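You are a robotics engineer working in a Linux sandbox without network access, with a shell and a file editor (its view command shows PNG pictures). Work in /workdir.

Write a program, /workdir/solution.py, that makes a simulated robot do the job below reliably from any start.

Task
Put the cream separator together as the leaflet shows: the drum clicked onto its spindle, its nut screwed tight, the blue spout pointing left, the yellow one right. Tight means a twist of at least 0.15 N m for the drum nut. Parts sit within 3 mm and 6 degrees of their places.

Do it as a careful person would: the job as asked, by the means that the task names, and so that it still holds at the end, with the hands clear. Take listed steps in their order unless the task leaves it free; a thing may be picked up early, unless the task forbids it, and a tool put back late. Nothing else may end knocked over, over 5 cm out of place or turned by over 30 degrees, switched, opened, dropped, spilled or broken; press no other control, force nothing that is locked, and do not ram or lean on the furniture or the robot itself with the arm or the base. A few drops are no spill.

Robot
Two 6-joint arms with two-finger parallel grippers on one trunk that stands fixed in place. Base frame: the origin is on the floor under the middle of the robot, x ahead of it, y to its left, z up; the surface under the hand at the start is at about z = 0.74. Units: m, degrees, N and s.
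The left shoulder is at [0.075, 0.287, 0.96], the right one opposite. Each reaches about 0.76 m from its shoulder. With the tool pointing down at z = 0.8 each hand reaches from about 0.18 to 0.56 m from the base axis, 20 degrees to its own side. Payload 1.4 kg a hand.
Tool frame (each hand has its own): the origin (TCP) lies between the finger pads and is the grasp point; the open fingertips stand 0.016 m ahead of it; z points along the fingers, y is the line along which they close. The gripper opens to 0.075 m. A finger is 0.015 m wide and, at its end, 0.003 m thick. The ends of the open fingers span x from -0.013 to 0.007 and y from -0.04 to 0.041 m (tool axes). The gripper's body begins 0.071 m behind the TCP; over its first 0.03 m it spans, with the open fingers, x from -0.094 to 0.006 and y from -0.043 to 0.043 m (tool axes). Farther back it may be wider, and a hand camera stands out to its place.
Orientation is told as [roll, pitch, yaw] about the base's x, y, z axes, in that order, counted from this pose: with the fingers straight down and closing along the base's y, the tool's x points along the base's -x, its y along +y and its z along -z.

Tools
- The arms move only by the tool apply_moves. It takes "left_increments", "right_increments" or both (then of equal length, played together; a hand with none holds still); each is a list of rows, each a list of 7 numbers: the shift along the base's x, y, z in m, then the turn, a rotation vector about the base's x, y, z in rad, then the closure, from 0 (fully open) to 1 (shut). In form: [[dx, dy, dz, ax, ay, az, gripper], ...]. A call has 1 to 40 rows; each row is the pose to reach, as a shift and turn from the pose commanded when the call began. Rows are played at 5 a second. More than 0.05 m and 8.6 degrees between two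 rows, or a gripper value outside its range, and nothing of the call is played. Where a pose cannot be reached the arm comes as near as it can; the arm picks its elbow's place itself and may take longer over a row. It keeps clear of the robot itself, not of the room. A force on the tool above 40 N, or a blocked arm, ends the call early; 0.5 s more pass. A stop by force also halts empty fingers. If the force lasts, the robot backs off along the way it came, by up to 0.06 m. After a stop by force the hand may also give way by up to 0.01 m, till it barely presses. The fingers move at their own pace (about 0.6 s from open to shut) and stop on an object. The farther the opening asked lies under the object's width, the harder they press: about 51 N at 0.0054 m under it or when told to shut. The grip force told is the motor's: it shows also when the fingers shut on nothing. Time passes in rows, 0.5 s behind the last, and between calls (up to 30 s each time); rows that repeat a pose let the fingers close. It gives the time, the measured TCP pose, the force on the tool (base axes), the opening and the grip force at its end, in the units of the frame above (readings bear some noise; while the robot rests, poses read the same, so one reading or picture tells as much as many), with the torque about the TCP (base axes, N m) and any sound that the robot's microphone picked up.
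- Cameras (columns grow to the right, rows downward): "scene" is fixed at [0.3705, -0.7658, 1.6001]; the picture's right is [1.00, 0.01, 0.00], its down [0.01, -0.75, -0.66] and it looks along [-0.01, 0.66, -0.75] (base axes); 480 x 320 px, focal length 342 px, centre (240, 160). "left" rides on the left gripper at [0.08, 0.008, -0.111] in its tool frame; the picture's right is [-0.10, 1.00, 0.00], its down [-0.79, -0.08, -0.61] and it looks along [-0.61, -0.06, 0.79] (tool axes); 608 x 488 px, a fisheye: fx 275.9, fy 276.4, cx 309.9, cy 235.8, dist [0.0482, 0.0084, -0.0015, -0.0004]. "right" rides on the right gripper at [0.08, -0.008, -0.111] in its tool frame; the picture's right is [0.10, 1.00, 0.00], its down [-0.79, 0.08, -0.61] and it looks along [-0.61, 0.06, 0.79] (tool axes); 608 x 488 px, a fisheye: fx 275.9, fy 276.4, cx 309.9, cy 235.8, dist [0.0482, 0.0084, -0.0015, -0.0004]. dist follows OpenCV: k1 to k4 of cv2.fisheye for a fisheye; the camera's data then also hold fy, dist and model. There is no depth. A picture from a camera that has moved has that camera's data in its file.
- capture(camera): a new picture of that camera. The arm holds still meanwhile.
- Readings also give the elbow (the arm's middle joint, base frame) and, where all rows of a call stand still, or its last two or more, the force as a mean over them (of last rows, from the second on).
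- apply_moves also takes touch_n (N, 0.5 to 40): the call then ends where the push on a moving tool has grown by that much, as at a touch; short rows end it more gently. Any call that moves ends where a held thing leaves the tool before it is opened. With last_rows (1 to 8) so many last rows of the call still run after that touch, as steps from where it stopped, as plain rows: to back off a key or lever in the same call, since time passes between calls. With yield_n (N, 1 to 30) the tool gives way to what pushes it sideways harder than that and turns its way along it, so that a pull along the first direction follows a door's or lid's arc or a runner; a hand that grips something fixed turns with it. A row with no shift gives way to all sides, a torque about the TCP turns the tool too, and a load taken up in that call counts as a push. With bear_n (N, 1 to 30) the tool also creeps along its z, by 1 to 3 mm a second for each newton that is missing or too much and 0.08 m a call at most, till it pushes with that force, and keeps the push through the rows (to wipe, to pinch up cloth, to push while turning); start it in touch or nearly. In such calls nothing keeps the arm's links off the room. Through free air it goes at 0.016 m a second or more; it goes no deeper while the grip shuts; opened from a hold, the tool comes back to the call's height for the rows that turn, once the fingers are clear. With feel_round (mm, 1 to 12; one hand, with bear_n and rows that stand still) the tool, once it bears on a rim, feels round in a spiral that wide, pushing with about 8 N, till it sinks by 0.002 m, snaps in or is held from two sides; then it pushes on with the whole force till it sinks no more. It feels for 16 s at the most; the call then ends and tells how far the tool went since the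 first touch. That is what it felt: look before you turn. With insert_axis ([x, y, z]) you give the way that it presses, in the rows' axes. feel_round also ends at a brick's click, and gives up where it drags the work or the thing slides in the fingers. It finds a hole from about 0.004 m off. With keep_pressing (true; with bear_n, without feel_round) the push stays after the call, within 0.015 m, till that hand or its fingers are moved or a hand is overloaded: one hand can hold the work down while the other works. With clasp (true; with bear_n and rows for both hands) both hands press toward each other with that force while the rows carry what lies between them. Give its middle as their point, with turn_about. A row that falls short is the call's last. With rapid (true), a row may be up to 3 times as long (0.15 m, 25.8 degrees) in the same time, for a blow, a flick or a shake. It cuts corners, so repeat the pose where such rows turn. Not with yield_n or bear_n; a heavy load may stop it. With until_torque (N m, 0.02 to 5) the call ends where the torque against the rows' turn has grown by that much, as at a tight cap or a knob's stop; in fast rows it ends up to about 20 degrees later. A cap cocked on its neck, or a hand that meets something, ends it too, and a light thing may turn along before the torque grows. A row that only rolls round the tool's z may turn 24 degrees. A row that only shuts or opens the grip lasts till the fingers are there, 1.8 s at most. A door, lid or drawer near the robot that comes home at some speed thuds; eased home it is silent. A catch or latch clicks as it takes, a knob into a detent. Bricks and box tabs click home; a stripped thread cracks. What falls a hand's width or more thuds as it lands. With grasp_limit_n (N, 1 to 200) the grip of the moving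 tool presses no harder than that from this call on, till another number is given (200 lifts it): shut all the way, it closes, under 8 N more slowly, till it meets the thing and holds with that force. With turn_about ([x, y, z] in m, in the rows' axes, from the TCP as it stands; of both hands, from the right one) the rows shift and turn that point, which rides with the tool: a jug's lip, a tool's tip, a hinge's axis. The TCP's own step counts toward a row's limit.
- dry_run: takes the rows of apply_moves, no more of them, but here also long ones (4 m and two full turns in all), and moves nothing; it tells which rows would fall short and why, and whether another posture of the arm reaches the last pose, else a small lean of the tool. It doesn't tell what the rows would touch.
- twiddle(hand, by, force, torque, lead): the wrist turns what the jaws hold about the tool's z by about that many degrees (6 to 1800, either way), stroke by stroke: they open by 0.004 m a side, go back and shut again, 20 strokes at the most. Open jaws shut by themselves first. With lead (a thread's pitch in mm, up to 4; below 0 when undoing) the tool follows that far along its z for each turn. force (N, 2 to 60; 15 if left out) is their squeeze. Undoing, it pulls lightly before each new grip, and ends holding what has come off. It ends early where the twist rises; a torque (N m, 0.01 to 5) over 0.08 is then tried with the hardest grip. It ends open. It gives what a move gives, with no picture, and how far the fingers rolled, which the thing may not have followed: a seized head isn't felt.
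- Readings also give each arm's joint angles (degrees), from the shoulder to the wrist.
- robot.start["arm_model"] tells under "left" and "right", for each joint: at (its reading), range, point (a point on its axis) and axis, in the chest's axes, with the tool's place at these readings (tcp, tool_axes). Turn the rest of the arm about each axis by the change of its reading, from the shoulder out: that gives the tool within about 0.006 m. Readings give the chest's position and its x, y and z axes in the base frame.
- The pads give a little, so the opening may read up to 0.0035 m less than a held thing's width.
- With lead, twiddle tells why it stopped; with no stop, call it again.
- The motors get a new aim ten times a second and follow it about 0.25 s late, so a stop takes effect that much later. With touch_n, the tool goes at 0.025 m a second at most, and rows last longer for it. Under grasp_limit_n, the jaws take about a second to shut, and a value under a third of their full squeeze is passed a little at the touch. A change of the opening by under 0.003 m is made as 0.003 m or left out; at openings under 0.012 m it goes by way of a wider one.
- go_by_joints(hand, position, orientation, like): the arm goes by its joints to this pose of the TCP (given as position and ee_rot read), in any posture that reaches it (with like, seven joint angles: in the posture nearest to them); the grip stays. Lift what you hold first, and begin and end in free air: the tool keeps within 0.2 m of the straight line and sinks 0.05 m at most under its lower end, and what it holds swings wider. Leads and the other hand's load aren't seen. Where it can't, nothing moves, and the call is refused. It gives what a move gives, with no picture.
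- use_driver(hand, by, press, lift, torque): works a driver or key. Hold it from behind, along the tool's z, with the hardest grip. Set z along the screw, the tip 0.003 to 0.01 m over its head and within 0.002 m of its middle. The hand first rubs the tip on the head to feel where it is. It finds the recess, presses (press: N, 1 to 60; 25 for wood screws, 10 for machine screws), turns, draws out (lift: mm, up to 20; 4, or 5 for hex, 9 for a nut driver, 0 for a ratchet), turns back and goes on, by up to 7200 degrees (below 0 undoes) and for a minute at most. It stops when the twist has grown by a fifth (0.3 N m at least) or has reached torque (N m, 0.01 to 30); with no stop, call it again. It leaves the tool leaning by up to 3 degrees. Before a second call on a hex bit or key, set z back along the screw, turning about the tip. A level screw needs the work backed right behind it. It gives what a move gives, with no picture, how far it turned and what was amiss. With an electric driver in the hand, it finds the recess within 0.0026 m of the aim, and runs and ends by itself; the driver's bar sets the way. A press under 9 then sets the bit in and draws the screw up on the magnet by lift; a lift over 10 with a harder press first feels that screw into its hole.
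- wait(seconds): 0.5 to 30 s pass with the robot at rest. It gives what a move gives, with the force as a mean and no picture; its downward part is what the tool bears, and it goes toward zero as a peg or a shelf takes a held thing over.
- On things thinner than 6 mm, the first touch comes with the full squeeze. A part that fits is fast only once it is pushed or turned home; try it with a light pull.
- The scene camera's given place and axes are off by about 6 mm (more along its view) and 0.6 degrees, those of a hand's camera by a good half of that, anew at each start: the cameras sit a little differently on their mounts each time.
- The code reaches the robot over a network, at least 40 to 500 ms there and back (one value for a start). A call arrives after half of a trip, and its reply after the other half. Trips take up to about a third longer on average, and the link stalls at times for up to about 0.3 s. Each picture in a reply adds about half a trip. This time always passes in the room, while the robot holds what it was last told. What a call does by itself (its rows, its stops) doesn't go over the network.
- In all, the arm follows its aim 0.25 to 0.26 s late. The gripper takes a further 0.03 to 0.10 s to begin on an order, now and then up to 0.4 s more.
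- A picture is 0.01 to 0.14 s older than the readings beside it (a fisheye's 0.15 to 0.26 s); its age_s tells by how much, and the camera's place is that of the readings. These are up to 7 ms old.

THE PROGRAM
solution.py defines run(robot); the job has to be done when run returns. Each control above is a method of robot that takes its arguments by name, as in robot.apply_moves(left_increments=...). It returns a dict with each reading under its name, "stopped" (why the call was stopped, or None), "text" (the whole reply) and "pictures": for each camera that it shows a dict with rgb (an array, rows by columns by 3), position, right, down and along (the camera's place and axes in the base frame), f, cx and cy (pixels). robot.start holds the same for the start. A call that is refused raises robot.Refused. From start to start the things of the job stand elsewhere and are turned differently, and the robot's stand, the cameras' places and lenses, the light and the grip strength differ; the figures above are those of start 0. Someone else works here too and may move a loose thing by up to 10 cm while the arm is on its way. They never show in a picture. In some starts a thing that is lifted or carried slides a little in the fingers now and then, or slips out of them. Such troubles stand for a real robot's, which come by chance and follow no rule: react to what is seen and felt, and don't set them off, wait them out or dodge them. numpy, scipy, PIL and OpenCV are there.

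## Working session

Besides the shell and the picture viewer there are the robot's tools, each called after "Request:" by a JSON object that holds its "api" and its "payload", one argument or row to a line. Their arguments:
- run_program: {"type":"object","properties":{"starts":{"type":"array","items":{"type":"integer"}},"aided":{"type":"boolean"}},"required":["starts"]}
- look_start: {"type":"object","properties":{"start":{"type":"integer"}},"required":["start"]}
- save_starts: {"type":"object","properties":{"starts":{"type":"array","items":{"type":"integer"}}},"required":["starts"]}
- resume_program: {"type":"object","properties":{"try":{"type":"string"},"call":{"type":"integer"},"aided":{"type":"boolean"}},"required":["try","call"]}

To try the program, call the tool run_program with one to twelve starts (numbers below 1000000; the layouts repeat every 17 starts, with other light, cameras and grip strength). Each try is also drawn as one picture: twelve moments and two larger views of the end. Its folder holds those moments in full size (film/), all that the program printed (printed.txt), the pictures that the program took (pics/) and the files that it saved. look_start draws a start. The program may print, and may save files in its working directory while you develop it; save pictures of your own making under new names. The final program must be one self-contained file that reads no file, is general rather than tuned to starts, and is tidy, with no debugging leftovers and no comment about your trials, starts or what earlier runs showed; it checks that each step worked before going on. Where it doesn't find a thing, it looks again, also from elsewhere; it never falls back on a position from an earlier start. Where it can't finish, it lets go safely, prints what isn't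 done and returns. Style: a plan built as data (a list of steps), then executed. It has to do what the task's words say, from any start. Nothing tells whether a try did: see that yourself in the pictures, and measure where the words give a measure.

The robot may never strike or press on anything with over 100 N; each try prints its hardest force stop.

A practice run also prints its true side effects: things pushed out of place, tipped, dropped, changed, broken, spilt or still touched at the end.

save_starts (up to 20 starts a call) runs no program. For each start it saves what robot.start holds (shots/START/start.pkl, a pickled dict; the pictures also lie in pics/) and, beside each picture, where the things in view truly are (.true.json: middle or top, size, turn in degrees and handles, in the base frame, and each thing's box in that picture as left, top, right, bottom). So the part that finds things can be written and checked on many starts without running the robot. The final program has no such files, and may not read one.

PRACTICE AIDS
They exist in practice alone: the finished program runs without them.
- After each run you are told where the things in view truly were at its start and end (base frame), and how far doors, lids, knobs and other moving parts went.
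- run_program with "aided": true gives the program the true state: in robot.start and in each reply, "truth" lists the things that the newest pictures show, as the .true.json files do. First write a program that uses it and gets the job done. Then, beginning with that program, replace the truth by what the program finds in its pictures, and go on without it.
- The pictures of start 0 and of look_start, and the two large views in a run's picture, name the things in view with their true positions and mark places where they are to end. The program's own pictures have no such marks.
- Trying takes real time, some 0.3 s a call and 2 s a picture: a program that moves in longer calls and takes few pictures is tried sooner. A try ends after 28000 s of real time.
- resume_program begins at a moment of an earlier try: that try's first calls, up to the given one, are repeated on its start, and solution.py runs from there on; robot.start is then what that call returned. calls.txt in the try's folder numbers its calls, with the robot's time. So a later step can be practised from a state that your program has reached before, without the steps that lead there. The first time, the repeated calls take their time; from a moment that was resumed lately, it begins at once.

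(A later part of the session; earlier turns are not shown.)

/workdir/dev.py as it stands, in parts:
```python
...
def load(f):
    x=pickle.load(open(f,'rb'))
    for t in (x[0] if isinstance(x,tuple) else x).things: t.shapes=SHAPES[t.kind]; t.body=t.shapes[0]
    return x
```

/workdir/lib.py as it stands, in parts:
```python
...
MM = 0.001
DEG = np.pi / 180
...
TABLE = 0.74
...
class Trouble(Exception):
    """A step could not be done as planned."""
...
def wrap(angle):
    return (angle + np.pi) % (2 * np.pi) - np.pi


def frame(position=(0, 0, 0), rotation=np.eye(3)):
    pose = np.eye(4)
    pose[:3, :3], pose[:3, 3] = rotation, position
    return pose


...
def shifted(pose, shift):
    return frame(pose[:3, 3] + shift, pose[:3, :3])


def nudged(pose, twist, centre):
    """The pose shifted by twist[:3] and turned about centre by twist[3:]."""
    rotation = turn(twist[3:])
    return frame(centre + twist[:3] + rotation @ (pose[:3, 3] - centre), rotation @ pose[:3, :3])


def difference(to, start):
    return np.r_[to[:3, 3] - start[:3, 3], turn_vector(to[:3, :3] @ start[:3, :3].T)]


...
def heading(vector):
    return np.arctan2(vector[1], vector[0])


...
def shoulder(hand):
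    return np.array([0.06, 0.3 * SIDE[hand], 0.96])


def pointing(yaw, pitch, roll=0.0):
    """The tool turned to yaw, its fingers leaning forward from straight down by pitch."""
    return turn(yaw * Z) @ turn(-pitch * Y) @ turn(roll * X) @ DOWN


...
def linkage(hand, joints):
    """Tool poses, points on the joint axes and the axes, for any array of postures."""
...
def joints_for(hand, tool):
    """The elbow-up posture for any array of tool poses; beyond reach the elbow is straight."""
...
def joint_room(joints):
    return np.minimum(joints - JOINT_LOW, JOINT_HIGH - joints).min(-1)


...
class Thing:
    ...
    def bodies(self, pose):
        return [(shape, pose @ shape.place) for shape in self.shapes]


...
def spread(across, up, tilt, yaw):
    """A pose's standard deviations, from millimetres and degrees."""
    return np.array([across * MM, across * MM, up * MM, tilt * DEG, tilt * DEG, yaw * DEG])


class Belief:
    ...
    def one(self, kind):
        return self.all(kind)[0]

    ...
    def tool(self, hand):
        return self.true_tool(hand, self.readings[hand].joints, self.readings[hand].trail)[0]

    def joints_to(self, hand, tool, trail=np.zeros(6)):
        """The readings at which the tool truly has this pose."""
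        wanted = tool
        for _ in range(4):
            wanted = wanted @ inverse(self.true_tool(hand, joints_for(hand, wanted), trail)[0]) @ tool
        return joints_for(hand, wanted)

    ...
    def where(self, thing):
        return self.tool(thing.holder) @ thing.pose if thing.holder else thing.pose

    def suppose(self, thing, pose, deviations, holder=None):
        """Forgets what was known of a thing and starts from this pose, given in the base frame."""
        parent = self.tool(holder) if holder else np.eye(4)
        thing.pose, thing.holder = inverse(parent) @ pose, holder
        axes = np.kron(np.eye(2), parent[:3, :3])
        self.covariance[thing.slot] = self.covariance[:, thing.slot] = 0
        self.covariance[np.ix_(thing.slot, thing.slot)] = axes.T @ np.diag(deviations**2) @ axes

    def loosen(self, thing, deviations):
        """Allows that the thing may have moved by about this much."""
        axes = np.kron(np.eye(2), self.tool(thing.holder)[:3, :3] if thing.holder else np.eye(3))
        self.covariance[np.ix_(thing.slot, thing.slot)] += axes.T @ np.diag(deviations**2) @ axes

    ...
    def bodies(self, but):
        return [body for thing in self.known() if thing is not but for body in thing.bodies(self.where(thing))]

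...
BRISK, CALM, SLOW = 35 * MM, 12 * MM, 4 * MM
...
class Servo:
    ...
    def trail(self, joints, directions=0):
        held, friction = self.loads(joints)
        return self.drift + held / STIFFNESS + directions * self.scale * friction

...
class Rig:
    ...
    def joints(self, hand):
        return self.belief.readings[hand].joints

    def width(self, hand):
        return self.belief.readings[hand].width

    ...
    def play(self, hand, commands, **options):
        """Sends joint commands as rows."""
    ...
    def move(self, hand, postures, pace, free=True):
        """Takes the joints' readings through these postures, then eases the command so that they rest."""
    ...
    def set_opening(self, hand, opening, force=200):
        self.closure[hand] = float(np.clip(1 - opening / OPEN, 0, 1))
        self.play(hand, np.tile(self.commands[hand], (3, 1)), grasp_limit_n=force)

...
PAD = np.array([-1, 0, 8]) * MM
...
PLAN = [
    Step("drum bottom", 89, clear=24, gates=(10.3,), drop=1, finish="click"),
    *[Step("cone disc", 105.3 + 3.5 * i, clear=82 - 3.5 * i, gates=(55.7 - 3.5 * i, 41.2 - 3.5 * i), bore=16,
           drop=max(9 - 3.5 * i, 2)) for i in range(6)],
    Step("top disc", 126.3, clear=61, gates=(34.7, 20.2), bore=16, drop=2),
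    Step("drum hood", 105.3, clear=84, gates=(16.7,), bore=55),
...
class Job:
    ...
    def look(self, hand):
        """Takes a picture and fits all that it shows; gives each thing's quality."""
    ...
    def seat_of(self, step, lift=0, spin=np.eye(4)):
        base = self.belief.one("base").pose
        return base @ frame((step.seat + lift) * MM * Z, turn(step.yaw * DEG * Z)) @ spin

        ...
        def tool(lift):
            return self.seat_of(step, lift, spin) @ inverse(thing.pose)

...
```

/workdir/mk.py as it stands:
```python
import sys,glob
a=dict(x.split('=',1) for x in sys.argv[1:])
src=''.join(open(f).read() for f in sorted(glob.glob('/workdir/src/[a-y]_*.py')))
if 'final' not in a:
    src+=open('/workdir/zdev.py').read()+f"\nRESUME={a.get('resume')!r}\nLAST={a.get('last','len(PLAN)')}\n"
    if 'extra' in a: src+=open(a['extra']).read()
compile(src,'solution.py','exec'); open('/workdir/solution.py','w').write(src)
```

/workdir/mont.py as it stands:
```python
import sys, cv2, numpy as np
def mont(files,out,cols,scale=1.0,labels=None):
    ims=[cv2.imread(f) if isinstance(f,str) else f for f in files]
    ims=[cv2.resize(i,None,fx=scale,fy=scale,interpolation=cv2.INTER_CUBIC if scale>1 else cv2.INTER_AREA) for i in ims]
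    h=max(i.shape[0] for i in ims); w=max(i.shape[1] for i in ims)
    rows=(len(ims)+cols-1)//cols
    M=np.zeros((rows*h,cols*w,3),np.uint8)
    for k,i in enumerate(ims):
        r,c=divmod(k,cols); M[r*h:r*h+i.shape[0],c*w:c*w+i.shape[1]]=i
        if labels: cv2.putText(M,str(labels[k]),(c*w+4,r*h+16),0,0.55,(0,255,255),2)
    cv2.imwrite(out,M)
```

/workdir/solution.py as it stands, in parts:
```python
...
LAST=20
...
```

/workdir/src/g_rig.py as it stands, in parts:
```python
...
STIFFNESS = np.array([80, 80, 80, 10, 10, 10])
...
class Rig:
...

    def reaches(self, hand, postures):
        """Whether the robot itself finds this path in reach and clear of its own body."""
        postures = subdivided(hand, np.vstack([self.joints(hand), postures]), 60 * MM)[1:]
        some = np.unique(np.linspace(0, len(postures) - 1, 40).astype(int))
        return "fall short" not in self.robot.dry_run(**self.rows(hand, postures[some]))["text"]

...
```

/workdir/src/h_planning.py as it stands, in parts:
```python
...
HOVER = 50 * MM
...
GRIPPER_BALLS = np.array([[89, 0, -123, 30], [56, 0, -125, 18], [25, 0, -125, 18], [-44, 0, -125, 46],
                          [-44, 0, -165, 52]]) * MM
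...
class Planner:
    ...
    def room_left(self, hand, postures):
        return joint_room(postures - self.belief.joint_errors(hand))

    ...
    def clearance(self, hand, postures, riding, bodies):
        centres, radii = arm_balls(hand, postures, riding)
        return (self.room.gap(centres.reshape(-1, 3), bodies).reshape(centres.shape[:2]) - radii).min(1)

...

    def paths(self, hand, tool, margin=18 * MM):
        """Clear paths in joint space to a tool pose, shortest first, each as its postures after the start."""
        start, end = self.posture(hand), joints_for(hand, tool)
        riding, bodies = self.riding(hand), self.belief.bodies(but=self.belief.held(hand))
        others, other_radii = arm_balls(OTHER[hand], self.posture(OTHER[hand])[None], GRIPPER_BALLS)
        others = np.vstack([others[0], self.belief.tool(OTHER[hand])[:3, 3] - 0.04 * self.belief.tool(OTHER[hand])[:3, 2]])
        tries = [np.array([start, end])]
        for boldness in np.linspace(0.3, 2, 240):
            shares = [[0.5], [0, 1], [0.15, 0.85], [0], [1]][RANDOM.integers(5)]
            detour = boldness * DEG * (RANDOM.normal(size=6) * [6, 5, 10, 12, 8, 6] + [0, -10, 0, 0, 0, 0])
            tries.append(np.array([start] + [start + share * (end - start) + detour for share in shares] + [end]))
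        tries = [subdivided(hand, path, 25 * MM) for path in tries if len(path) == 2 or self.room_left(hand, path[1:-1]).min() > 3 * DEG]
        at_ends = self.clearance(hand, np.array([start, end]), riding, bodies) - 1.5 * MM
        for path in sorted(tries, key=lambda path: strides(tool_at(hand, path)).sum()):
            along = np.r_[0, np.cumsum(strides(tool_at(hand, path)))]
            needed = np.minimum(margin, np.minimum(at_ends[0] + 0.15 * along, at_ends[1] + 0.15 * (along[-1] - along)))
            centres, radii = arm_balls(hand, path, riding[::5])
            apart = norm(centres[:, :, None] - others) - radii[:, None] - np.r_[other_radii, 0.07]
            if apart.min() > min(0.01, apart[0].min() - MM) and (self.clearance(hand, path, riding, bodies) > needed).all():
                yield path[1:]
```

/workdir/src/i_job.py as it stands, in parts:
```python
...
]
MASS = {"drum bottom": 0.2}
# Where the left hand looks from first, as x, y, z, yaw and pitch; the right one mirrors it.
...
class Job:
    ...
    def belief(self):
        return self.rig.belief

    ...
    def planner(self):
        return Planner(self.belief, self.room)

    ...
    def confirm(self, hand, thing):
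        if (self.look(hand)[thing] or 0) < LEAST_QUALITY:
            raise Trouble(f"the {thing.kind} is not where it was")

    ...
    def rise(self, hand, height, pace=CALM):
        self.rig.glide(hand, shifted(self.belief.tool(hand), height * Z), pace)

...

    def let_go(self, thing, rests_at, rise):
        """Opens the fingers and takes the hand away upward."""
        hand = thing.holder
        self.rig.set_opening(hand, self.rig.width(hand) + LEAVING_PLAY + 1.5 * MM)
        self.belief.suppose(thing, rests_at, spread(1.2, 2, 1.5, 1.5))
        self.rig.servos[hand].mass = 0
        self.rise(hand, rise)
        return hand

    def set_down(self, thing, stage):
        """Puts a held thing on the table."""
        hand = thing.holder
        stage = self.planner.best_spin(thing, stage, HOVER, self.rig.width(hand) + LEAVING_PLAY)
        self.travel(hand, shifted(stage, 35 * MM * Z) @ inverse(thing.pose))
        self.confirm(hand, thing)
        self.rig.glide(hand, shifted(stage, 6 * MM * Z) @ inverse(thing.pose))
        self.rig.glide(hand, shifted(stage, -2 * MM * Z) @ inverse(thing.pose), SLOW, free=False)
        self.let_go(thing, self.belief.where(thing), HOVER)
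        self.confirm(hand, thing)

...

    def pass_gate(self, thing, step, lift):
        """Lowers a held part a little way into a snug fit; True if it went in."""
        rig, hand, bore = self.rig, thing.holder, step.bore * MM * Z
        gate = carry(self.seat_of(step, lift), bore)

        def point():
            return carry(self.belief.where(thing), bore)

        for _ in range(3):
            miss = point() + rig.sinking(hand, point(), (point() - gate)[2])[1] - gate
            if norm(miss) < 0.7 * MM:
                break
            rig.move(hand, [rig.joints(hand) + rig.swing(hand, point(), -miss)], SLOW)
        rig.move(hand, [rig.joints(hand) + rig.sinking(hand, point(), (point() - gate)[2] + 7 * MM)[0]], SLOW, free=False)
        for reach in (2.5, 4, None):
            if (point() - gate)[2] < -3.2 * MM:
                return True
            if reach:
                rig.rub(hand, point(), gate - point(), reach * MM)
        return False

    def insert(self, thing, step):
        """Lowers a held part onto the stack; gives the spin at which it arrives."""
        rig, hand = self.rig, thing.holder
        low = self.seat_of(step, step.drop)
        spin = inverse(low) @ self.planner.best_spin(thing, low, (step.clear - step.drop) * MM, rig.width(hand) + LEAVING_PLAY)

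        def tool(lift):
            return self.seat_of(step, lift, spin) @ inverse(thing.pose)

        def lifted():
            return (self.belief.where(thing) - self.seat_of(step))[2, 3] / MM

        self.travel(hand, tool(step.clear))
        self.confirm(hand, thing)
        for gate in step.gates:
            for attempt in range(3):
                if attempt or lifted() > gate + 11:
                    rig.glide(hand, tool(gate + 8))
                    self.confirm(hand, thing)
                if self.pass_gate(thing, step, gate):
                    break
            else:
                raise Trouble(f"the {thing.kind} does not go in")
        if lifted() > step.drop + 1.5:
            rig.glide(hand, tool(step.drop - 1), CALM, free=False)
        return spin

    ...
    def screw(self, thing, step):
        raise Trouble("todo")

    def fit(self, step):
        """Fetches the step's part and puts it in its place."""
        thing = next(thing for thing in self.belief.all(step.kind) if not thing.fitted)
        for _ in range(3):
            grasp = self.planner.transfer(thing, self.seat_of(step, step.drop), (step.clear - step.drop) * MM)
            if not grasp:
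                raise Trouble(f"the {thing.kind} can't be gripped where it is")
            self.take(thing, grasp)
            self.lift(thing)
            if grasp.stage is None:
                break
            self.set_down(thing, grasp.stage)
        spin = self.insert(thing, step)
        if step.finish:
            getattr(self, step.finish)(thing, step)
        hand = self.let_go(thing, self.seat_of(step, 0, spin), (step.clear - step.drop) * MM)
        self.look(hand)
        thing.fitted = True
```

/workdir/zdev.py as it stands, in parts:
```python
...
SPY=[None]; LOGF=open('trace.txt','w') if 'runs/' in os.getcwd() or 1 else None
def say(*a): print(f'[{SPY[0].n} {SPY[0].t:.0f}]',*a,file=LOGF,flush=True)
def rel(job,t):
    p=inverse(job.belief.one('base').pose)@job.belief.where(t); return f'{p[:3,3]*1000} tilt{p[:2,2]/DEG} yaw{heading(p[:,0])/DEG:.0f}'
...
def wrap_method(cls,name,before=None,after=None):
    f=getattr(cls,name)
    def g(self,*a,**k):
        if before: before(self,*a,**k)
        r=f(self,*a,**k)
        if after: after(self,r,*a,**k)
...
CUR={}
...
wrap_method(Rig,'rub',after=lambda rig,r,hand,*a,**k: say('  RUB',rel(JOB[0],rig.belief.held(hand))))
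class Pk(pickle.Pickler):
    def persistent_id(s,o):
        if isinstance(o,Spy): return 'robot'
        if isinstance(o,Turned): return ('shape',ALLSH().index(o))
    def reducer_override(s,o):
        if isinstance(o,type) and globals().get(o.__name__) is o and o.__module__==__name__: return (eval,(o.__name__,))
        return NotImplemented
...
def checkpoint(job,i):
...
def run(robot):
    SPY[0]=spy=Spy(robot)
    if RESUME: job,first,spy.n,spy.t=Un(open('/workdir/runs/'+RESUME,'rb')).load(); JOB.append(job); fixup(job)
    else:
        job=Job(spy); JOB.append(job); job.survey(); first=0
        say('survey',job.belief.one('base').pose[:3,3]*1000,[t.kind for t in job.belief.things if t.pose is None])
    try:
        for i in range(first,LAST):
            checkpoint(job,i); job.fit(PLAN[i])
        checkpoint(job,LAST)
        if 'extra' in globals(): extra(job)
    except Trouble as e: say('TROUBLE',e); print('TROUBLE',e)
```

```bash
cd /workdir; cat > x4.py <<'EOF'
def extra(job):
    rig=job.rig; B=job.belief; step=PLAN[9]; thing=B.one('drum nut'); hand=thing.holder; sv=rig.servos[hand]
    def about_axis(tool,angle,sink=0): return nudged(tool,np.r_[0,0,-sink,0,0,angle],job.seat_of(step)[:3,3])
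    def stroke(angle,parts):
      t0=B.tool(hand); z0=B.where(thing)[2,3]
      for k in range(parts):
        n=int(abs(angle)/parts/(7*DEG))+1
        path=np.array([B.joints_to(hand,about_axis(t0,angle*s,0.002)) for s in np.linspace(k/parts,(k+1)/parts,n+1)])
        d=np.sign(np.diff(path,axis=0)); c=np.array([q+sv.trail(q,w) for q,w in zip(path[1:],d)])
        rig.play(hand,np.vstack([c,c[-1],c[-1]]))
        lag=path[-1]-rig.joints(hand)
        say('STROKE',f'{angle/DEG*(k+1)/parts:.0f}','dz',f'{(B.where(thing)[2,3]-z0)*1000:.1f}','lag',lag/DEG,'lagz',f'{difference(about_axis(t0,angle*(k+1)/parts),B.tool(hand))[5]/DEG:.1f}','T',rig.reply[hand+'_ft_torque'],'w',f'{rig.width(hand)*1000:.1f}',rig.reply[hand+'_grip_force'],rig.sounds)
    def tool_for(yaw):
        R=pointing(yaw,15*DEG); p=job.seat_of(step)[:3,3].copy(); p[2]+=13*MM
        return frame(p-R@PAD,R)
    yaw0=heading(job.seat_of(step)[:3,3]-shoulder(hand))
    rig.sounds=''
    for k,(force,ang,parts) in enumerate([(12,160,8),(12,160,8),(8,80,4),(20,80,4),(30,80,8)]):
        pose=B.where(thing); rig.set_opening(hand,0.044); B.suppose(thing,job.seat_of(step),spread(0.3,1,0.3,0.1))
        t0=B.tool(hand); y=wrap(heading(-t0[:3,0])-yaw0)
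        rig.move(hand,[B.joints_to(hand,tool_for(yaw0+a)) for a in np.linspace(y,ang/2*DEG,12)],BRISK)
        job.look(hand); say('nut',rel(job,thing))
        rig.set_opening(hand,0,force); B.suppose(thing,thing.pose,spread(1,1,1,1),hand)
        stroke(-ang*DEG,parts)
        checkpoint(job,41+k)
EOF
python3 mk.py resume=025_start6/state34.pkl last=34 extra=x4.py
```

```text
(no output)
```

Request:
{"api": "resume_program", "payload": {
  "try": "025_start6",
  "call": 362
}}

```text
start 6: the program ran to its end; ended at 1029 s after 52 calls; force stops 0; side effects: sep nut is still touched; picture: runs/026_start6/film.png
truly, at the start (base frame, m): cone disc middle [0.328, -0.198, 0.771], turned -100.0 degrees; cone disc middle [0.313, -0.285, 0.771], turned -100.0 degrees; cone disc middle [0.297, -0.371, 0.771], turned -100.0 degrees; cone disc middle [0.414, -0.213, 0.771], turned -100.0 degrees; cone disc middle [0.399, -0.3, 0.771], turned -100.0 degrees; cone disc middle [0.384, -0.387, 0.771], turned -100.0 degrees; top disc middle [0.501, -0.229, 0.777], turned -100.0 degrees; drum hood middle [0.266, 0.139, 0.769], turned -64.0 degrees; skim spout middle [0.283, 0.427, 0.765], turned 80.0 degrees; cream spout middle [0.464, 0.209, 0.765], turned 105.0 degrees; float chamber middle [0.566, 0.42, 0.758], turned -70.0 degrees; milk float middle [0.304, 0.041, 0.748], turned 17.0 degrees; milk tank middle [0.662, 0.092, 0.79], turned -86.0 degrees; tank stopper middle [0.471, -0.402, 0.813], turned -100.0 degrees; drum bottom middle [0.321, -0.077, 0.784], turned -71.0 degrees; drum nut middle [0.527, 0.053, 0.746], turned -11.0 degrees
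truly, at the end (base frame, m): drum hood middle [0.405, 0.031, 0.874], turned -81.0 degrees; skim spout middle [0.283, 0.427, 0.765], turned 80.0 degrees; cream spout middle [0.464, 0.209, 0.765], turned 105.0 degrees; float chamber middle [0.566, 0.42, 0.758], turned -70.0 degrees; milk float middle [0.304, 0.041, 0.748], turned 17.0 degrees; milk tank middle [0.662, 0.092, 0.79], turned -86.0 degrees; tank stopper middle [0.471, -0.402, 0.813], turned -100.0 degrees; drum bottom middle [0.405, 0.03, 0.873], turned -57.0 degrees; drum nut middle [0.405, 0.03, 0.91], turned 4.0 degrees; drying board middle [0.399, -0.3, 0.762], turned -100.0 degrees
```

```bash
cd /workdir; cut -c1-220 runs/026_start6/trace.txt; ls runs/026_start6; cat runs/026_start6/printed.txt | tail -5
```

```text
[362 913] CHECKPOINT 34 call 362
[365 922] look l base.74 | base [0. 0. 0.] tilt[-0.  0.] yaw-0
[365 922] nut [  0.1   0.1 163.3] tilt[-0.1  0. ] yaw0
[366 926]   grip 0->29.3 13.8N
[367 927] STROKE -20 dz -0.1 lag [ 0.2  0.4 -0.2 -0.2  0.4 -1.2] lagz -1.4 T [0.08, 0.03, 0.23] w 28.9 10.9 
[368 929] STROKE -40 dz -0.4 lag [ 0.1  0.2  0.1 -0.4  0.  -0.5] lagz -0.7 T [0.05, 0.01, 0.1] w 29.3 8.5 
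[369 931] STROKE -60 dz -0.6 lag [-0.   0.4 -0.3 -0.1 -0.3 -1.1] lagz -1.2 T [0.04, 0.03, 0.16] w 29.6 11.4 
[370 933] STROKE -80 dz -0.6 lag [ 0.1  0.7 -0.7  0.7 -0.4 -1.3] lagz -1.6 T [0.03, -0.02, 0.2] w 28.9 8.6 
[371 935] STROKE -100 dz -0.6 lag [ 0.   0.2 -0.1 -0.1 -0.3 -0.4] lagz -0.6 T [-0.01, -0.07, 0.12] w 29.3 11.0 
[372 937] STROKE -120 dz -1.0 lag [ 0.1  0.2 -0.1  0.2 -0.3 -0.8] lagz -1.0 T [0.03, -0.04, 0.2] w 29.6 11.7 
[373 938] STROKE -140 dz -1.0 lag [ 0.   0.2 -0.1  0.2 -0.6 -1.1] lagz -1.2 T [-0.03, -0.03, 0.17] w 28.9 8.8 
[374 940] STROKE -160 dz -1.3 lag [ 0.1  0.1 -0.1  0.2 -0.2 -0.8] lagz -0.9 T [0.04, -0.06, 0.14] w 29.3 11.4 
[374 940] CHECKPOINT 41 call 374
[377 950] look l base.75 | base [0. 0. 0.] tilt[-0.  0.] yaw-0
[377 950] nut [  0.1   0.1 163.1] tilt[-0.2 -0. ] yaw-0
[378 953]   grip 0->29.3 13.9N
[379 955] STROKE -20 dz -0.5 lag [ 0.2  0.3 -0.1 -0.1 -0.3 -1.4] lagz -1.6 T [0.04, 0.01, 0.23] w 28.9 10.2 
[380 957] STROKE -40 dz -0.7 lag [ 0.2  0.7 -0.7  0.4  0.  -0.8] lagz -1.0 T [0.03, 0.02, 0.14] w 29.3 13.7 
[381 959] STROKE -60 dz -0.8 lag [ 0.2  0.5 -0.5  0.4 -0.2 -1.1] lagz -1.4 T [0.09, 0.04, 0.24] w 29.3 14.0 
[382 961] STROKE -80 dz -0.7 lag [ 0.2  0.6 -0.6  0.9 -0.2 -1.2] lagz -1.5 T [0.06, 0.02, 0.25] w 28.9 10.9 
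[383 962] STROKE -100 dz -0.6 lag [ 0.2  0.2 -0.1  0.1 -0.  -0.9] lagz -1.2 T [-0.01, -0.08, 0.16] w 29.3 13.2 
[384 964] STROKE -120 dz -0.5 lag [ 0.1  0.2 -0.1  0.8  0.3 -1.5] lagz -1.6 T [0.0, -0.05, 0.22] w 29.3 13.3 
[385 966] STROKE -140 dz -0.8 lag [ 0.2  0.4 -0.6  0.7 -0.2 -1.4] lagz -1.7 T [0.01, 0.0, 0.22] w 28.9 11.4 
[386 968] STROKE -160 dz -0.8 lag [ 0.2  0.1 -0.   0.1 -0.1 -0.8] lagz -1.0 T [0.04, -0.01, 0.16] w 29.3 13.4 
[386 968] CHECKPOINT 42 call 386
[389 977] look l base.73 | base [0. 0. 0.] tilt[-0.  0.] yaw-0
[389 977] nut [  0.1  -0.1 163.2] tilt[-0.2  0. ] yaw-0
[390 980]   grip 0->29.6 5.9N
[391 982] STROKE -20 dz -0.2 lag [ 0.2  0.2  0.2 -0.  -0.1 -1.1] lagz -1.5 T [0.05, 0.01, 0.21] w 29.3 11.6 
[392 984] STROKE -40 dz -0.2 lag [ 0.1  0.6 -0.6  0.7 -0.3 -0.9] lagz -1.2 T [0.06, 0.03, 0.15] w 28.9 6.1 
[393 986] STROKE -60 dz -0.4 lag [ 0.1  0.1  0.1 -0.1 -0.2 -0.8] lagz -1.1 T [0.01, -0.02, 0.09] w 29.3 9.8 
[394 987] STROKE -80 dz -0.3 lag [ 0.1  0.1  0.1  0.2 -0.2 -1.2] lagz -1.3 T [-0.02, -0.03, 0.18] w 29.6 10.2 
[394 987] CHECKPOINT 43 call 394
[397 994] look l base.73 | base [0. 0. 0.] tilt[-0.  0.] yaw-0
[397 994] nut [  0.   -0.1 163.3] tilt[-0.2  0.1] yaw0
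[398 998]   grip 0->29.3 16.0N
[399 999] STROKE -20 dz -0.3 lag [ 0.1  0.5 -0.4  0.3 -0.4 -1.5] lagz -1.8 T [0.04, 0.01, 0.23] w 29.3 17.3 
[400 1002] STROKE -40 dz -0.3 lag [ 0.1  0.6 -0.5  0.7 -0.3 -1.2] lagz -1.5 T [0.13, 0.0, 0.29] w 28.5 15.9 
[401 1004] STROKE -60 dz -0.1 lag [ 0.1  0.3 -0.2  0.2 -0.3 -1.2] lagz -1.4 T [-0.02, -0.04, 0.2] w 29.3 19.3 
[402 1005] STROKE -80 dz -0.2 lag [ 0.2  0.2 -0.   0.3 -0.  -1.5] lagz -1.9 T [0.0, -0.07, 0.28] w 29.3 18.3 
[402 1005] CHECKPOINT 44 call 402
[405 1013] look l base.75 | base [0. 0. 0.] tilt[-0. -0.] yaw-0
[405 1013] nut [  0.1  -0.1 163.2] tilt[-0.2  0.1] yaw0
[406 1016]   grip 0->28.9 31.2N
[407 1017] STROKE -10 dz -0.0 lag [ 0.2  0.4 -0.2  0.2 -0.3 -1.5] lagz -1.9 T [0.09, 0.0, 0.34] w 28.5 28.4 
[408 1019] STROKE -20 dz -0.0 lag [ 0.2  0.3  0.1 -0.1 -0.4 -2.9] lagz -3.3 T [0.06, 0.0, 0.54] w 28.5 29.3 
[409 1021] STROKE -30 dz -0.2 lag [ 0.2  0.4 -0.2  0.2 -0.3 -1.8] lagz -2.2 T [0.06, 0.02, 0.35] w 28.9 31.7 
[410 1022] STROKE -40 dz -0.3 lag [ 0.2  0.4 -0.2  0.4 -0.2 -0.6] lagz -0.9 T [0.11, 0.02, 0.16] w 28.5 28.4 
[411 1024] STROKE -50 dz -0.0 lag [ 0.2  0.1  0.2  0.3 -0.3 -3. ] lagz -3.5 T [0.01, -0.14, 0.5] w 28.5 29.0 
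[412 1026] STROKE -60 dz -0.1 lag [ 0.2  0.   0.2  0.2 -0.1 -2. ] lagz -2.3 T [-0.04, -0.09, 0.34] w 28.9 31.0 
[413 1027] STROKE -70 dz -0.2 lag [ 0.2  0.1  0.2  0.1  0.1 -0.6] lagz -0.8 T [0.0, -0.06, 0.13] w 28.5 28.9 
[414 1029] STROKE -80 dz -0.3 lag [ 0.2  0.5 -0.7  1.3 -0.1 -3.4] lagz -3.8 T [-0.01, -0.05, 0.59] w 28.5 28.6 
[414 1029] CHECKPOINT 45 call 414
calls.txt
film
film.png
look0365.pkl
look0377.pkl
look0389.pkl
look0397.pkl
look0405.pkl
pics
printed.txt
servo.txt
solution.py
state34.pkl
state41.pkl
state42.pkl
state43.pkl
state44.pkl
state45.pkl
trace.txt
```

```bash
cd /workdir; python3 - <<'EOF'
s=open('x4.py').read()
s=s.replace("rig.reply[hand+'_grip_force'],rig.sounds)","rig.reply[hand+'_grip_force'],rig.sounds,tru())")
s=s.replace("    def stroke(","""    def tru():
        r=rig.robot.capture(camera='scene'); T=r['truth']
        if 'once' not in CUR: CUR['once']=1; say([t for t in T if 'nut' in str(t)])
        return [(t.get('name','')[-4:],[v for k,v in t.items() if 'turn' in k]) for t in T if any(w in t.get('name','') for w in('nut','hood','bottom'))]
    say(tru())
    def stroke(""")
s=s.replace("[(12,160,8),(12,160,8),(8,80,4),(20,80,4),(30,80,8)]","[(12,160,4),(20,80,4),(30,80,4),(200,80,8)]")
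s=s.replace("        checkpoint(job,41+k)\n","")
open('x4.py','w').write(s)
EOF
python3 mk.py resume=025_start6/state34.pkl last=34 extra=x4.py; python3 -c "
import json,glob
f=glob.glob('/workdir/shots/6/**/*.true.json',recursive=True)[0]; print(json.dumps(json.load(open(f)))[:600])"
```

```text
{"time_s": 0.0, "things": [{"name": "cone disc", "centre": [0.328, -0.198, 0.771], "size": [0.056, 0.056, 0.018], "yaw": -100.0, "tilt": 0, "foot_top_z": [0.762, 0.78], "box": [164, 217, 194, 237]}, {"name": "cone disc", "centre": [0.313, -0.285, 0.771], "size": [0.056, 0.056, 0.018], "yaw": -100.0, "tilt": 0, "foot_top_z": [0.762, 0.78], "box": [160, 242, 194, 266]}, {"name": "cone disc", "centre": [0.297, -0.371, 0.771], "size": [0.056, 0.056, 0.018], "yaw": -100.0, "tilt": 0, "foot_top_z": [0.762, 0.78], "box": [156, 274, 194, 303]}, {"name": "cone disc", "centre": [0.414, -0.213, 0.771], "
```

```bash
cd /workdir; sed -i "s/\[v for k,v in t.items() if 'turn' in k\]/t['yaw'],t['foot_top_z'][0]/" x4.py; python3 mk.py resume=025_start6/state34.pkl last=34 extra=x4.py
```

```text
(no output)
```

Request:
{"api": "resume_program", "payload": {
  "try": "025_start6",
  "call": 362,
  "aided": true
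}}

```text
start 6: the program ran to its end; ended at 1006 s after 57 calls; force stops 0; side effects: sep nut is still touched; picture: runs/027_start6/film.png
truly, at the start (base frame, m): cone disc middle [0.328, -0.198, 0.771], turned -100.0 degrees; cone disc middle [0.313, -0.285, 0.771], turned -100.0 degrees; cone disc middle [0.297, -0.371, 0.771], turned -100.0 degrees; cone disc middle [0.414, -0.213, 0.771], turned -100.0 degrees; cone disc middle [0.399, -0.3, 0.771], turned -100.0 degrees; cone disc middle [0.384, -0.387, 0.771], turned -100.0 degrees; top disc middle [0.501, -0.229, 0.777], turned -100.0 degrees; drum hood middle [0.266, 0.139, 0.769], turned -64.0 degrees; skim spout middle [0.283, 0.427, 0.765], turned 80.0 degrees; cream spout middle [0.464, 0.209, 0.765], turned 105.0 degrees; float chamber middle [0.566, 0.42, 0.758], turned -70.0 degrees; milk float middle [0.304, 0.041, 0.748], turned 17.0 degrees; milk tank middle [0.662, 0.092, 0.79], turned -86.0 degrees; tank stopper middle [0.471, -0.402, 0.813], turned -100.0 degrees; drum bottom middle [0.321, -0.077, 0.784], turned -71.0 degrees; drum nut middle [0.527, 0.053, 0.746], turned -11.0 degrees
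truly, at the end (base frame, m): drum hood middle [0.405, 0.031, 0.874], turned -82.0 degrees; skim spout middle [0.283, 0.427, 0.765], turned 80.0 degrees; cream spout middle [0.464, 0.209, 0.765], turned 105.0 degrees; float chamber middle [0.566, 0.42, 0.758], turned -70.0 degrees; milk float middle [0.304, 0.041, 0.748], turned 17.0 degrees; milk tank middle [0.662, 0.092, 0.79], turned -86.0 degrees; tank stopper middle [0.471, -0.402, 0.813], turned -100.0 degrees; drum bottom middle [0.405, 0.03, 0.873], turned -57.0 degrees; drum nut middle [0.405, 0.03, 0.91], turned -1.0 degrees; drying board middle [0.399, -0.3, 0.762], turned -100.0 degrees
```

```bash
cd /workdir; cut -c1-300 runs/027_start6/trace.txt
```

```text
[362 913] CHECKPOINT 34 call 362
[363 913] [{'name': 'drum nut', 'centre': [0.405, 0.03, 0.91], 'size': [0.03, 0.03, 0.013], 'yaw': 10.0, 'tilt': 0, 'foot_top_z': [0.903, 0.916]}]
[363 913] [('hood', -81.0, 0.845), ('ttom', -57.0, 0.829), (' nut', 10.0, 0.903)]
[366 923] look l base.73 | base [0. 0. 0.] tilt[-0. -0.] yaw-0
[366 923] nut [  0.1   0.1 163.2] tilt[-0.1  0. ] yaw0
[367 926]   grip 0->29.3 13.9N
[369 928] STROKE -40 dz -0.3 lag [ 0.2  0.7 -0.7  0.3  0.1 -0.6] lagz -0.8 T [0.09, 0.02, 0.1] w 29.3 8.7  [('hood', -81.0, 0.845), ('ttom', -57.0, 0.829), (' nut', 10.0, 0.903)]
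[371 932] STROKE -80 dz -0.6 lag [ 0.1  0.6 -0.7  0.7 -0.3 -1.2] lagz -1.4 T [0.04, 0.02, 0.22] w 28.9 8.9  [('hood', -81.0, 0.845), ('ttom', -57.0, 0.829), (' nut', 10.0, 0.903)]
[373 934] STROKE -120 dz -0.7 lag [ 0.1 -0.1  0.4 -0.2 -0.2 -0.9] lagz -1.1 T [-0.02, -0.04, 0.17] w 29.3 12.1  [('hood', -81.0, 0.845), ('ttom', -57.0, 0.829), (' nut', 9.0, 0.903)]
[375 938] STROKE -160 dz -0.8 lag [ 0.1  0.2 -0.2  0.3 -0.1 -0.8] lagz -0.9 T [0.02, -0.07, 0.1] w 29.3 12.0  [('hood', -81.0, 0.845), ('ttom', -57.0, 0.829), (' nut', 9.0, 0.903)]
[378 946] look l base.74 | base [0. 0. 0.] tilt[-0. -0.] yaw-0
[378 946] nut [  0.1  -0.1 163.3] tilt[-0.2  0. ] yaw-0
[379 950]   grip 0->29.3 15.6N
[381 951] STROKE -20 dz -0.1 lag [ 0.1  0.6 -0.5  0.3 -0.4 -1.5] lagz -1.8 T [0.08, 0.01, 0.26] w 29.3 17.7  [('hood', -81.0, 0.845), ('ttom', -57.0, 0.829), (' nut', 9.0, 0.903)]
[383 954] STROKE -40 dz -0.1 lag [ 0.1  0.5 -0.4  0.6 -0.4 -1.3] lagz -1.6 T [0.09, -0.02, 0.29] w 28.5 16.2  [('hood', -81.0, 0.845), ('ttom', -57.0, 0.829), (' nut', 9.0, 0.903)]
[385 957] STROKE -60 dz -0.1 lag [ 0.   0.4 -0.3  0.4 -0.5 -1.1] lagz -1.3 T [-0.02, -0.07, 0.19] w 29.3 18.9  [('hood', -81.0, 0.845), ('ttom', -57.0, 0.829), (' nut', 7.0, 0.903)]
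[387 959] STROKE -80 dz 0.1 lag [ 0.2  0.1  0.2  0.2  0.  -1.5] lagz -1.7 T [0.01, -0.06, 0.3] w 29.3 18.6  [('hood', -81.0, 0.845), ('ttom', -57.0, 0.829), (' nut', 7.0, 0.903)]
[390 967] look l base.74 | base [0. 0. 0.] tilt[-0. -0.] yaw-0
[390 967] nut [  0.1  -0.1 163.3] tilt[-0.1  0.1] yaw0
[391 969]   grip 0->28.9 31.2N
[393 971] STROKE -20 dz -0.2 lag [ 0.2  0.7 -0.6  0.7 -0.6 -3. ] lagz -3.5 T [0.07, 0.03, 0.52] w 28.5 29.5  [('hood', -81.0, 0.845), ('ttom', -57.0, 0.829), (' nut', 5.0, 0.903)]
[395 974] STROKE -40 dz -0.3 lag [ 0.2  0.5 -0.3  0.5 -0.1 -0.9] lagz -1.2 T [0.02, -0.04, 0.13] w 28.5 28.7  [('hood', -81.0, 0.845), ('ttom', -57.0, 0.829), (' nut', 4.0, 0.903)]
[397 976] STROKE -60 dz -0.0 lag [ 0.2  0.3 -0.2  0.5 -0.1 -2.2] lagz -2.6 T [0.01, -0.08, 0.34] w 28.9 31.8  [('hood', -81.0, 0.845), ('ttom', -57.0, 0.829), (' nut', 4.0, 0.903)]
[399 979] STROKE -80 dz -0.1 lag [ 0.2  0.4 -0.4  0.9 -0.1 -3. ] lagz -3.4 T [-0.05, -0.06, 0.5] w 28.5 29.2  [('hood', -81.0, 0.845), ('ttom', -57.0, 0.829), (' nut', 4.0, 0.903)]
[402 986] look l base.74 | base [0. 0. 0.] tilt[-0. -0.] yaw-0
[402 986] nut [  0.   -0.1 163.3] tilt[-0.1  0.1] yaw0
[403 988]   grip 0->28.9 52.5N
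[405 990] STROKE -10 dz 0.2 lag [ 0.1  0.6 -0.5  0.5 -0.5 -1. ] lagz -1.3 T [0.09, 0.05, 0.12] w 28.5 53.4  [('hood', -81.0, 0.845), ('ttom', -57.0, 0.829), (' nut', 4.0, 0.903)]
[407 992] STROKE -20 dz 0.2 lag [ 0.3  0.5 -0.3  0.5 -0.5 -3.7] lagz -4.4 T [0.2, 0.01, 0.71] w 28.1 53.3  [('hood', -81.0, 0.845), ('ttom', -57.0, 0.829), (' nut', 3.0, 0.903)]
[409 995] STROKE -30 dz 0.1 lag [ 0.3  0.5 -0.4  0.9 -0.6 -4.4] lagz -5.2 T [0.18, 0.03, 0.72] w 28.5 52.7  [('hood', -81.0, 0.845), ('ttom', -57.0, 0.829), (' nut', -1.0, 0.903)]
[411 997] STROKE -40 dz 0.1 lag [ 0.2  0.6 -0.4  0.9 -0.1 -2.5] lagz -2.9 T [0.14, 0.06, 0.39] w 28.9 53.2  [('hood', -81.0, 0.845), ('ttom', -57.0, 0.829), (' nut', -1.0, 0.903)]
[413 999] STROKE -50 dz 0.3 lag [ 0.2  0.1  0.1  0.3 -0.2 -2.4] lagz -2.9 T [-0.02, -0.05, 0.47] w 28.1 52.7  [('hood', -81.0, 0.845), ('ttom', -57.0, 0.829), (' nut', -1.0, 0.903)]
[415 1001] STROKE -60 dz 0.2 lag [ 0.2  0.3 -0.2  0.8 -0.5 -4.4] lagz -5.0 T [0.02, -0.06, 0.77] w 28.5 53.1  [('hood', -81.0, 0.845), ('ttom', -57.0, 0.829), (' nut', -1.0, 0.903)]
[417 1003] STROKE -70 dz -0.0 lag [ 0.3  0.1  0.1  0.2 -0.2 -2.6] lagz -3.0 T [0.0, -0.04, 0.44] w 28.9 53.6  [('hood', -82.0, 0.845), ('ttom', -57.0, 0.829), (' nut', -1.0, 0.903)]
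[419 1006] STROKE -80 dz -0.0 lag [ 0.2 -0.   0.4  0.2 -0.  -2.3] lagz -2.6 T [0.01, -0.04, 0.4] w 28.1 53.1  [('hood', -82.0, 0.845), ('ttom', -57.0, 0.829), (' nut', -1.0, 0.903)]
```

```bash
cd /workdir; cat dev.py; ls shots; cat > t17.py <<'EOF'
from dev import *
import json,glob
for s in range(17):
    f=glob.glob(f'/workdir/shots/{s}/**/*.true.json',recursive=True)
    names={}
    for x in f:
        for t in json.load(open(x))['things']: names.setdefault(t['name'],t)
    print(s,sorted(names)[:3] if s==0 else '', [(k,v['centre']) for k,v in names.items() if 'base' in k or 'sep' in k or 'spindle' in k])
for bx,by in [(0.35,0),(0.405,0.03),(0.45,0),(0.51,0.0),(0.51,0.08),(0.54,0)]:
    for pitch in (5,15,25,35,45):
        hand='left'; p=np.array([bx,by,TABLE+0.176]); yaw0=heading(p-shoulder(hand))
        ys=np.arange(-120,121,5)
        q=np.array([joints_for(hand,frame(p-pointing(yaw0+y*DEG,pitch*DEG)@PAD,pointing(yaw0+y*DEG,pitch*DEG))) for y in ys])
        ok=(joint_room(q)>6*DEG)&(q[:,2]>45*DEG)
        print(bx,by,pitch,ys[ok].min() if ok.any() else None,ys[ok].max() if ok.any() else None,q[len(ys)//2]/DEG)
EOF
python3 t17.py
```

```text
import glob,pickle,json,time,sys
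import types
src=''.join(open(f).read() for f in sorted(glob.glob('/workdir/src/[a-y]_*.py')))
import os
if open('/workdir/lib.py').read()!=src:
    open(f'/workdir/lib.{os.getpid()}','w').write(src); os.replace(f'/workdir/lib.{os.getpid()}','/workdir/lib.py')
from lib import *
import lib
from mont import mont
np.set_printoptions(suppress=True,linewidth=200,precision=2)
def pose_of(r,h): return frame(r[h+'_position'],Rotation.from_euler('xyz',r[h+'_ee_rot'],degrees=True).as_matrix()@DOWN)
def old_pics(f):
    L=pickle.load(open(f,'rb')); out=[]; cmd={}
    for e in L:
        cmd[e['h']]=joints_for(e['h'],frame(*e['cmd']))
        if e['kind']=='cap':
            rd={}
            for h in SIDE:
                q=joints_for(h,pose_of(e['r'],h)); rd[h]=Reading(q,cmd.get(h,q)-q,e['r'][h+'_width'])
            out.append(Picture(e['pic'],e['h'],rd))
    return out
def truth(s):
    tr={}
    for c in ['scene','left','right']:
        for t in json.load(open(f'/workdir/shots/{s%17}/pics/000_{c}.true.json'))['things']: tr[(t['name'],tuple(t['centre']))]=t
    return [t for t in tr.values() if t['name'] in SHAPES]
def true_pose(t):
    p=np.array([*t['centre'][:2],t['foot_top_z'][0]]); R=turn(t['yaw']*DEG*Z)
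    if 'spout' in t['name']: p-=0.039*R[:,0]
    return frame(p,R)
def draw(B,pic,scale=2,things=None,rot=True):
    im=cv2.resize(np.ascontiguousarray(pic.rgb[:370,:,::-1]),None,fx=scale,fy=scale,interpolation=cv2.INTER_CUBIC)
    for t in things or B.known():
        for u,v in pic.project(B.visible_edges(pic,t,B.where(t))[0]): cv2.circle(im,(int(round((u+.5)*scale-.5)),int(round((v+.5)*scale-.5))),0 if scale<3 else 1,(255,0,255),-1)
    return cv2.rotate(im,cv2.ROTATE_180) if rot else im
KINDS=['base','drum bottom']+['cone disc']*6+['top disc','drum hood','drum nut','skim spout','cream spout','float chamber','milk float','milk tank','tank stopper']
def zoomed(B,p,target,half,W=480,things=None,up=Z,marks=True):
    o=p.eye; a=target-o; D=norm(a); a=a/D; r=unit(np.cross(a,up)); d=np.cross(a,r); f=W/2/(half/D)
    u,v=np.meshgrid(np.arange(W)-W/2,np.arange(W)-W/2)
    m=p.project(o+(a+u[...,None]/f*r+v[...,None]/f*d)).astype(np.float32)
    im=cv2.remap(np.ascontiguousarray(p.rgb[...,::-1]),m[...,0],m[...,1],cv2.INTER_LANCZOS4)
    for t in (things or B.known()) if marks else []:
        c=B.visible_edges(p,t,B.where(t))[0]-o
        for x,y,z in zip(c@r,c@d,c@a):
            if z>0: cv2.circle(im,(int(round(x/z*f+W/2)),int(round(y/z*f+W/2))),1,(255,0,255),-1)
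    return im

def load(f):
    x=pickle.load(open(f,'rb'))
    for t in (x[0] if isinstance(x,tuple) else x).things: t.shapes=SHAPES[t.kind]; t.body=t.shapes[0]
    return x
0
1
10
11
12
13
14
15
16
2
3
4
5
6
7
8
9
0 ['cone disc', 'cream spout', 'drum bottom'] []
1  []
2  []
3  []
4  []
5  []
6  []
7  []
8  []
9  []
10  []
11  []
12  []
13  []
14  []
15  []
16  []
0.35 0 5 -115 115 [45.97 39.02 64.29 71.69 90.    0.  ]
0.35 0 15 -110 110 [45.97 27.93 81.81 55.26 90.    0.  ]
0.35 0 25 -95 95 [45.97 18.61 96.81 39.58 90.    0.  ]
0.35 0 35 -90 90 [ 45.97  10.77 110.36  23.87  90.     0.  ]
0.35 0 45 -85 85 [ 45.97   4.57 122.84   7.59  90.     0.  ]
0.405 0.03 5 -115 115 [38.05 45.4  53.41 76.19 90.    0.  ]
0.405 0.03 15 -100 100 [38.05 32.94 74.14 57.92 90.   -0.  ]
0.405 0.03 25 -90 90 [38.05 23.12 90.59 41.29 90.    0.  ]
0.405 0.03 35 -85 85 [ 38.05  15.11 104.96  24.93  90.     0.  ]
0.405 0.03 45 -85 85 [ 38.05   8.9  117.93   8.17  90.     0.  ]
0.45 0 5 None None [37.57 67.22 13.76 94.02 90.    0.  ]
0.45 0 15 -25 25 [37.57 49.04 47.   68.96 90.    0.  ]
0.45 0 25 -70 70 [37.57 35.76 71.41 47.83 90.    0.  ]
0.45 0 35 -75 75 [37.57 26.56 89.12 29.32 90.    0.  ]
0.45 0 45 -75 75 [ 37.57  19.89 103.86  11.24  90.     0.  ]
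0.51 0.0 5 None None [33.69 69.09 13.76 92.15 90.    0.  ]
0.51 0.0 15 None None [33.69 67.44 13.76 83.8  90.    0.  ]
0.51 0.0 25 -5 5 [33.69 50.85 45.5  58.65 90.    0.  ]
0.51 0.0 35 -50 50 [33.69 38.   71.21 35.79 90.    0.  ]
0.51 0.0 45 -60 60 [33.69 30.08 88.95 15.96 90.   -0.  ]
0.51 0.08 5 None None [26.05 67.58 13.76 93.65 90.    0.  ]
0.51 0.08 15 None None [26.05 52.86 40.02 72.11 90.    0.  ]
0.51 0.08 25 -60 60 [26.05 38.08 67.63 49.29 90.   -0.  ]
0.51 0.08 35 -70 70 [26.05 28.52 86.19 30.29 90.    0.  ]
0.51 0.08 45 -75 75 [ 26.05  21.71 101.34  11.96  90.     0.  ]
0.54 0 5 None None [32.01 69.94 13.76 91.3  90.    0.  ]
0.54 0 15 None None [32.01 68.42 13.76 82.82 90.   -0.  ]
0.54 0 25 None None [32.01 67.46 13.76 73.78 90.   -0.  ]
0.54 0 35 -35 35 [32.01 44.98 59.39 40.63 90.   -0.  ]
0.54 0 45 -50 50 [32.01 35.72 80.02 19.26 90.    0.  ]
```

```bash
cd /workdir; python3 - <<'EOF'
s=open('src/g_rig.py').read()
s=s.replace('''    def reaches(self, hand, postures):''','''    def wind(self, hand, tools):
        """Takes a tool that grips something through these poses; gives the twist about z that holds it back."""
        path = np.array([self.belief.joints_to(hand, tool) for tool in tools])
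        commands = [joints + self.servos[hand].trail(joints, way) for joints, way in zip(path[1:], np.sign(np.diff(path, axis=0)))]
        self.play(hand, np.array(commands + commands[-1:]))
        upright = linkage(hand, path[-1])[2][:, 2]
        return upright @ (self.joints(hand) - path[-1]) / np.sum(upright**2 / STIFFNESS)

    def reaches(self, hand, postures):''')
open('src/g_rig.py','w').write(s)
s=open('src/h_planning.py').read()
s=s.replace('''    def paths(self, hand''','''    def longest_arc(self, hand, tool, centre):
        """The widest span of turns about the upright through centre that the tool can make, as its two ends."""
        angles = np.arange(-24, 25) * 5 * DEG
        postures = joints_for(hand, np.array([nudged(tool, np.r_[np.zeros(5), angle], centre) for angle in angles]))
        good = (self.room_left(hand, postures) > 8 * DEG) & (postures[:, 2] > 55 * DEG) & (np.abs(postures[:, 5]) < 95 * DEG)
        good &= self.clearance(hand, postures, GRIPPER_BALLS, self.belief.bodies(but=None)) > 10 * MM
        back, forth = (np.cumprod(side).sum() for side in (good[24::-1], good[24:]))
        return -5 * DEG * max(back - 1, 0), 5 * DEG * max(forth - 1, 0)

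    def paths(self, hand''')
open('src/h_planning.py','w').write(s)
s=open('src/i_job.py').read()
s=s.replace('''        raise Trouble("todo")
''','''        """Runs the nut down stroke by stroke with a light grip, and tightens it in short turns with a firm one."""
        rig, hand = self.rig, thing.holder

        def carried(tool, angles, sink=0):
            return [nudged(tool, np.r_[0, 0, -sink, 0, 0, angle], self.seat_of(step)[:3, 3]) for angle in angles]

        def grip(pitch):
            pad = self.seat_of(step, self.lifted(thing, step) + 13)[:3, 3]
            rotation = pointing(heading(pad - shoulder(hand)), pitch)
            return frame(pad - rotation @ PAD, rotation)

        def arc(tool):
            return self.planner.longest_arc(hand, tool, self.seat_of(step)[:3, 3])

        start = self.belief.tool(hand)
        rig.wind(hand, carried(start, np.linspace(0, max(arc(start)[0], -90 * DEG), 14), 2 * MM))
        self.belief.suppose(thing, self.seat_of(step, np.clip(self.lifted(thing, step), 0, 10)), spread(0.3, 1.5, 1, 0.1))
        pitch = max(np.arange(15, 50, 5) * DEG, key=lambda pitch: min(np.ptp(arc(grip(pitch))), 170 * DEG) - 0.7 * pitch)
        last, first = arc(grip(pitch))
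        for stroke in range(int(10 * 2 * np.pi / max(first - last, 60 * DEG))):
            rig.set_opening(hand, 44 * MM)
            tools = carried(grip(pitch), np.linspace(last if stroke else wrap(heading(-self.belief.tool(hand)[:3, 0]) - heading(-grip(pitch)[:3, 0])), first, 12))
            rig.move(hand, [self.belief.joints_to(hand, tool) for tool in tools], BRISK)
            self.confirm(hand, thing)
            near = self.lifted(thing, step) < 1
            rig.set_opening(hand, 0, 30 if near else 14)
            tools = carried(self.belief.tool(hand), np.linspace(0, last - first, int((first - last) / (7 * DEG)) + 2), 2 * MM)
            rows = 2 if near else len(tools)
            for row in range(0, len(tools) - 1, rows):
                if rig.wind(hand, tools[row:row + rows + 1]) > TIGHT and near:
                    return
            sunk = min(THREAD_PITCH * (first - last) / (2 * np.pi), self.lifted(thing, step))
            thing.pose = shifted(thing.pose, -sunk * MM * Z)
            self.belief.loosen(thing, spread(0.1, 0.4, 0.5, 0))
        raise Trouble("the nut does not come tight")
''')
s=s.replace('''    def pass_gate(''','''    def lifted(self, thing, step):
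        """How many millimetres a thing is over its seat."""
        return (self.belief.where(thing) - self.seat_of(step))[2, 3] / MM

    def pass_gate(''')
s=s.replace('''        def lifted():
            return (self.belief.where(thing) - self.seat_of(step))[2, 3] / MM

''','').replace('lifted() >','self.lifted(thing, step) >')
s=s.replace('MASS = {','THREAD_PITCH = 1.5\nTIGHT = 0.3\nMASS = {')
s=s.replace('''        spin = self.insert(thing, step)
        if step.finish:
            getattr(self, step.finish)(thing, step)
        hand = self.let_go(thing, self.seat_of(step, 0, spin), (step.clear - step.drop) * MM)
''','''        hand, spin = thing.holder, self.insert(thing, step)
        if step.finish:
            getattr(self, step.finish)(thing, step)
        self.let_go(hand, thing, self.seat_of(step, 0, spin), (step.clear - step.drop) * MM)
''')
s=s.replace('''    def let_go(self, thing, rests_at, rise):
        """Opens the fingers and takes the hand away upward."""
        hand = thing.holder
''','''    def let_go(self, hand, thing, rests_at, rise):
        """Opens the fingers and takes the hand away upward."""
''').replace('''        self.rise(hand, rise)
        return hand
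''','''        self.rise(hand, rise)
''').replace("self.let_go(thing, self.belief.where(thing), HOVER)","self.let_go(hand, thing, self.belief.where(thing), HOVER)")
open('src/i_job.py','w').write(s)
s=open('zdev.py').read()
s=s.replace("class Pk(","""wrap_method(Rig,'wind',after=lambda rig,r,hand,tools: say('  wind',f'{difference(tools[-1],tools[0])[5]/DEG:.0f} twist {r:.2f} T',rig.reply[hand+'_ft_torque'][2],rig.sounds))
def truth_now(job,kind):
    if 'truth' not in SPY[0].start: return
    T=SPY[0].capture(camera='scene')['truth']
    say('TRUTH',[(t['name'],t['centre'],t['yaw'],t['tilt'],t['foot_top_z']) for t in T if t['name']==kind and t['centre'][2]>0.8])
wrap_method(Job,'fit',after=lambda job,r,step: truth_now(job,step.kind))
class Pk(""")
s=s.replace("    try:\n        for i in range(first,LAST):","    try:\n        if 'before' in globals(): first=before(job)\n        for i in range(first,LAST):")
open('zdev.py','w').write(s)
EOF
cat > x5.py <<'EOF'
def before(job):
    step=PLAN[9]; thing=job.belief.one('drum nut'); hand=thing.holder; CUR['thing']=thing
    job.screw(thing,step); job.let_go(hand,thing,job.seat_of(step),26*MM); job.look(hand); thing.fitted=True
    return 10
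EOF
python3 mk.py resume=025_start6/state34.pkl extra=x5.py
```

```text
(no output)
```

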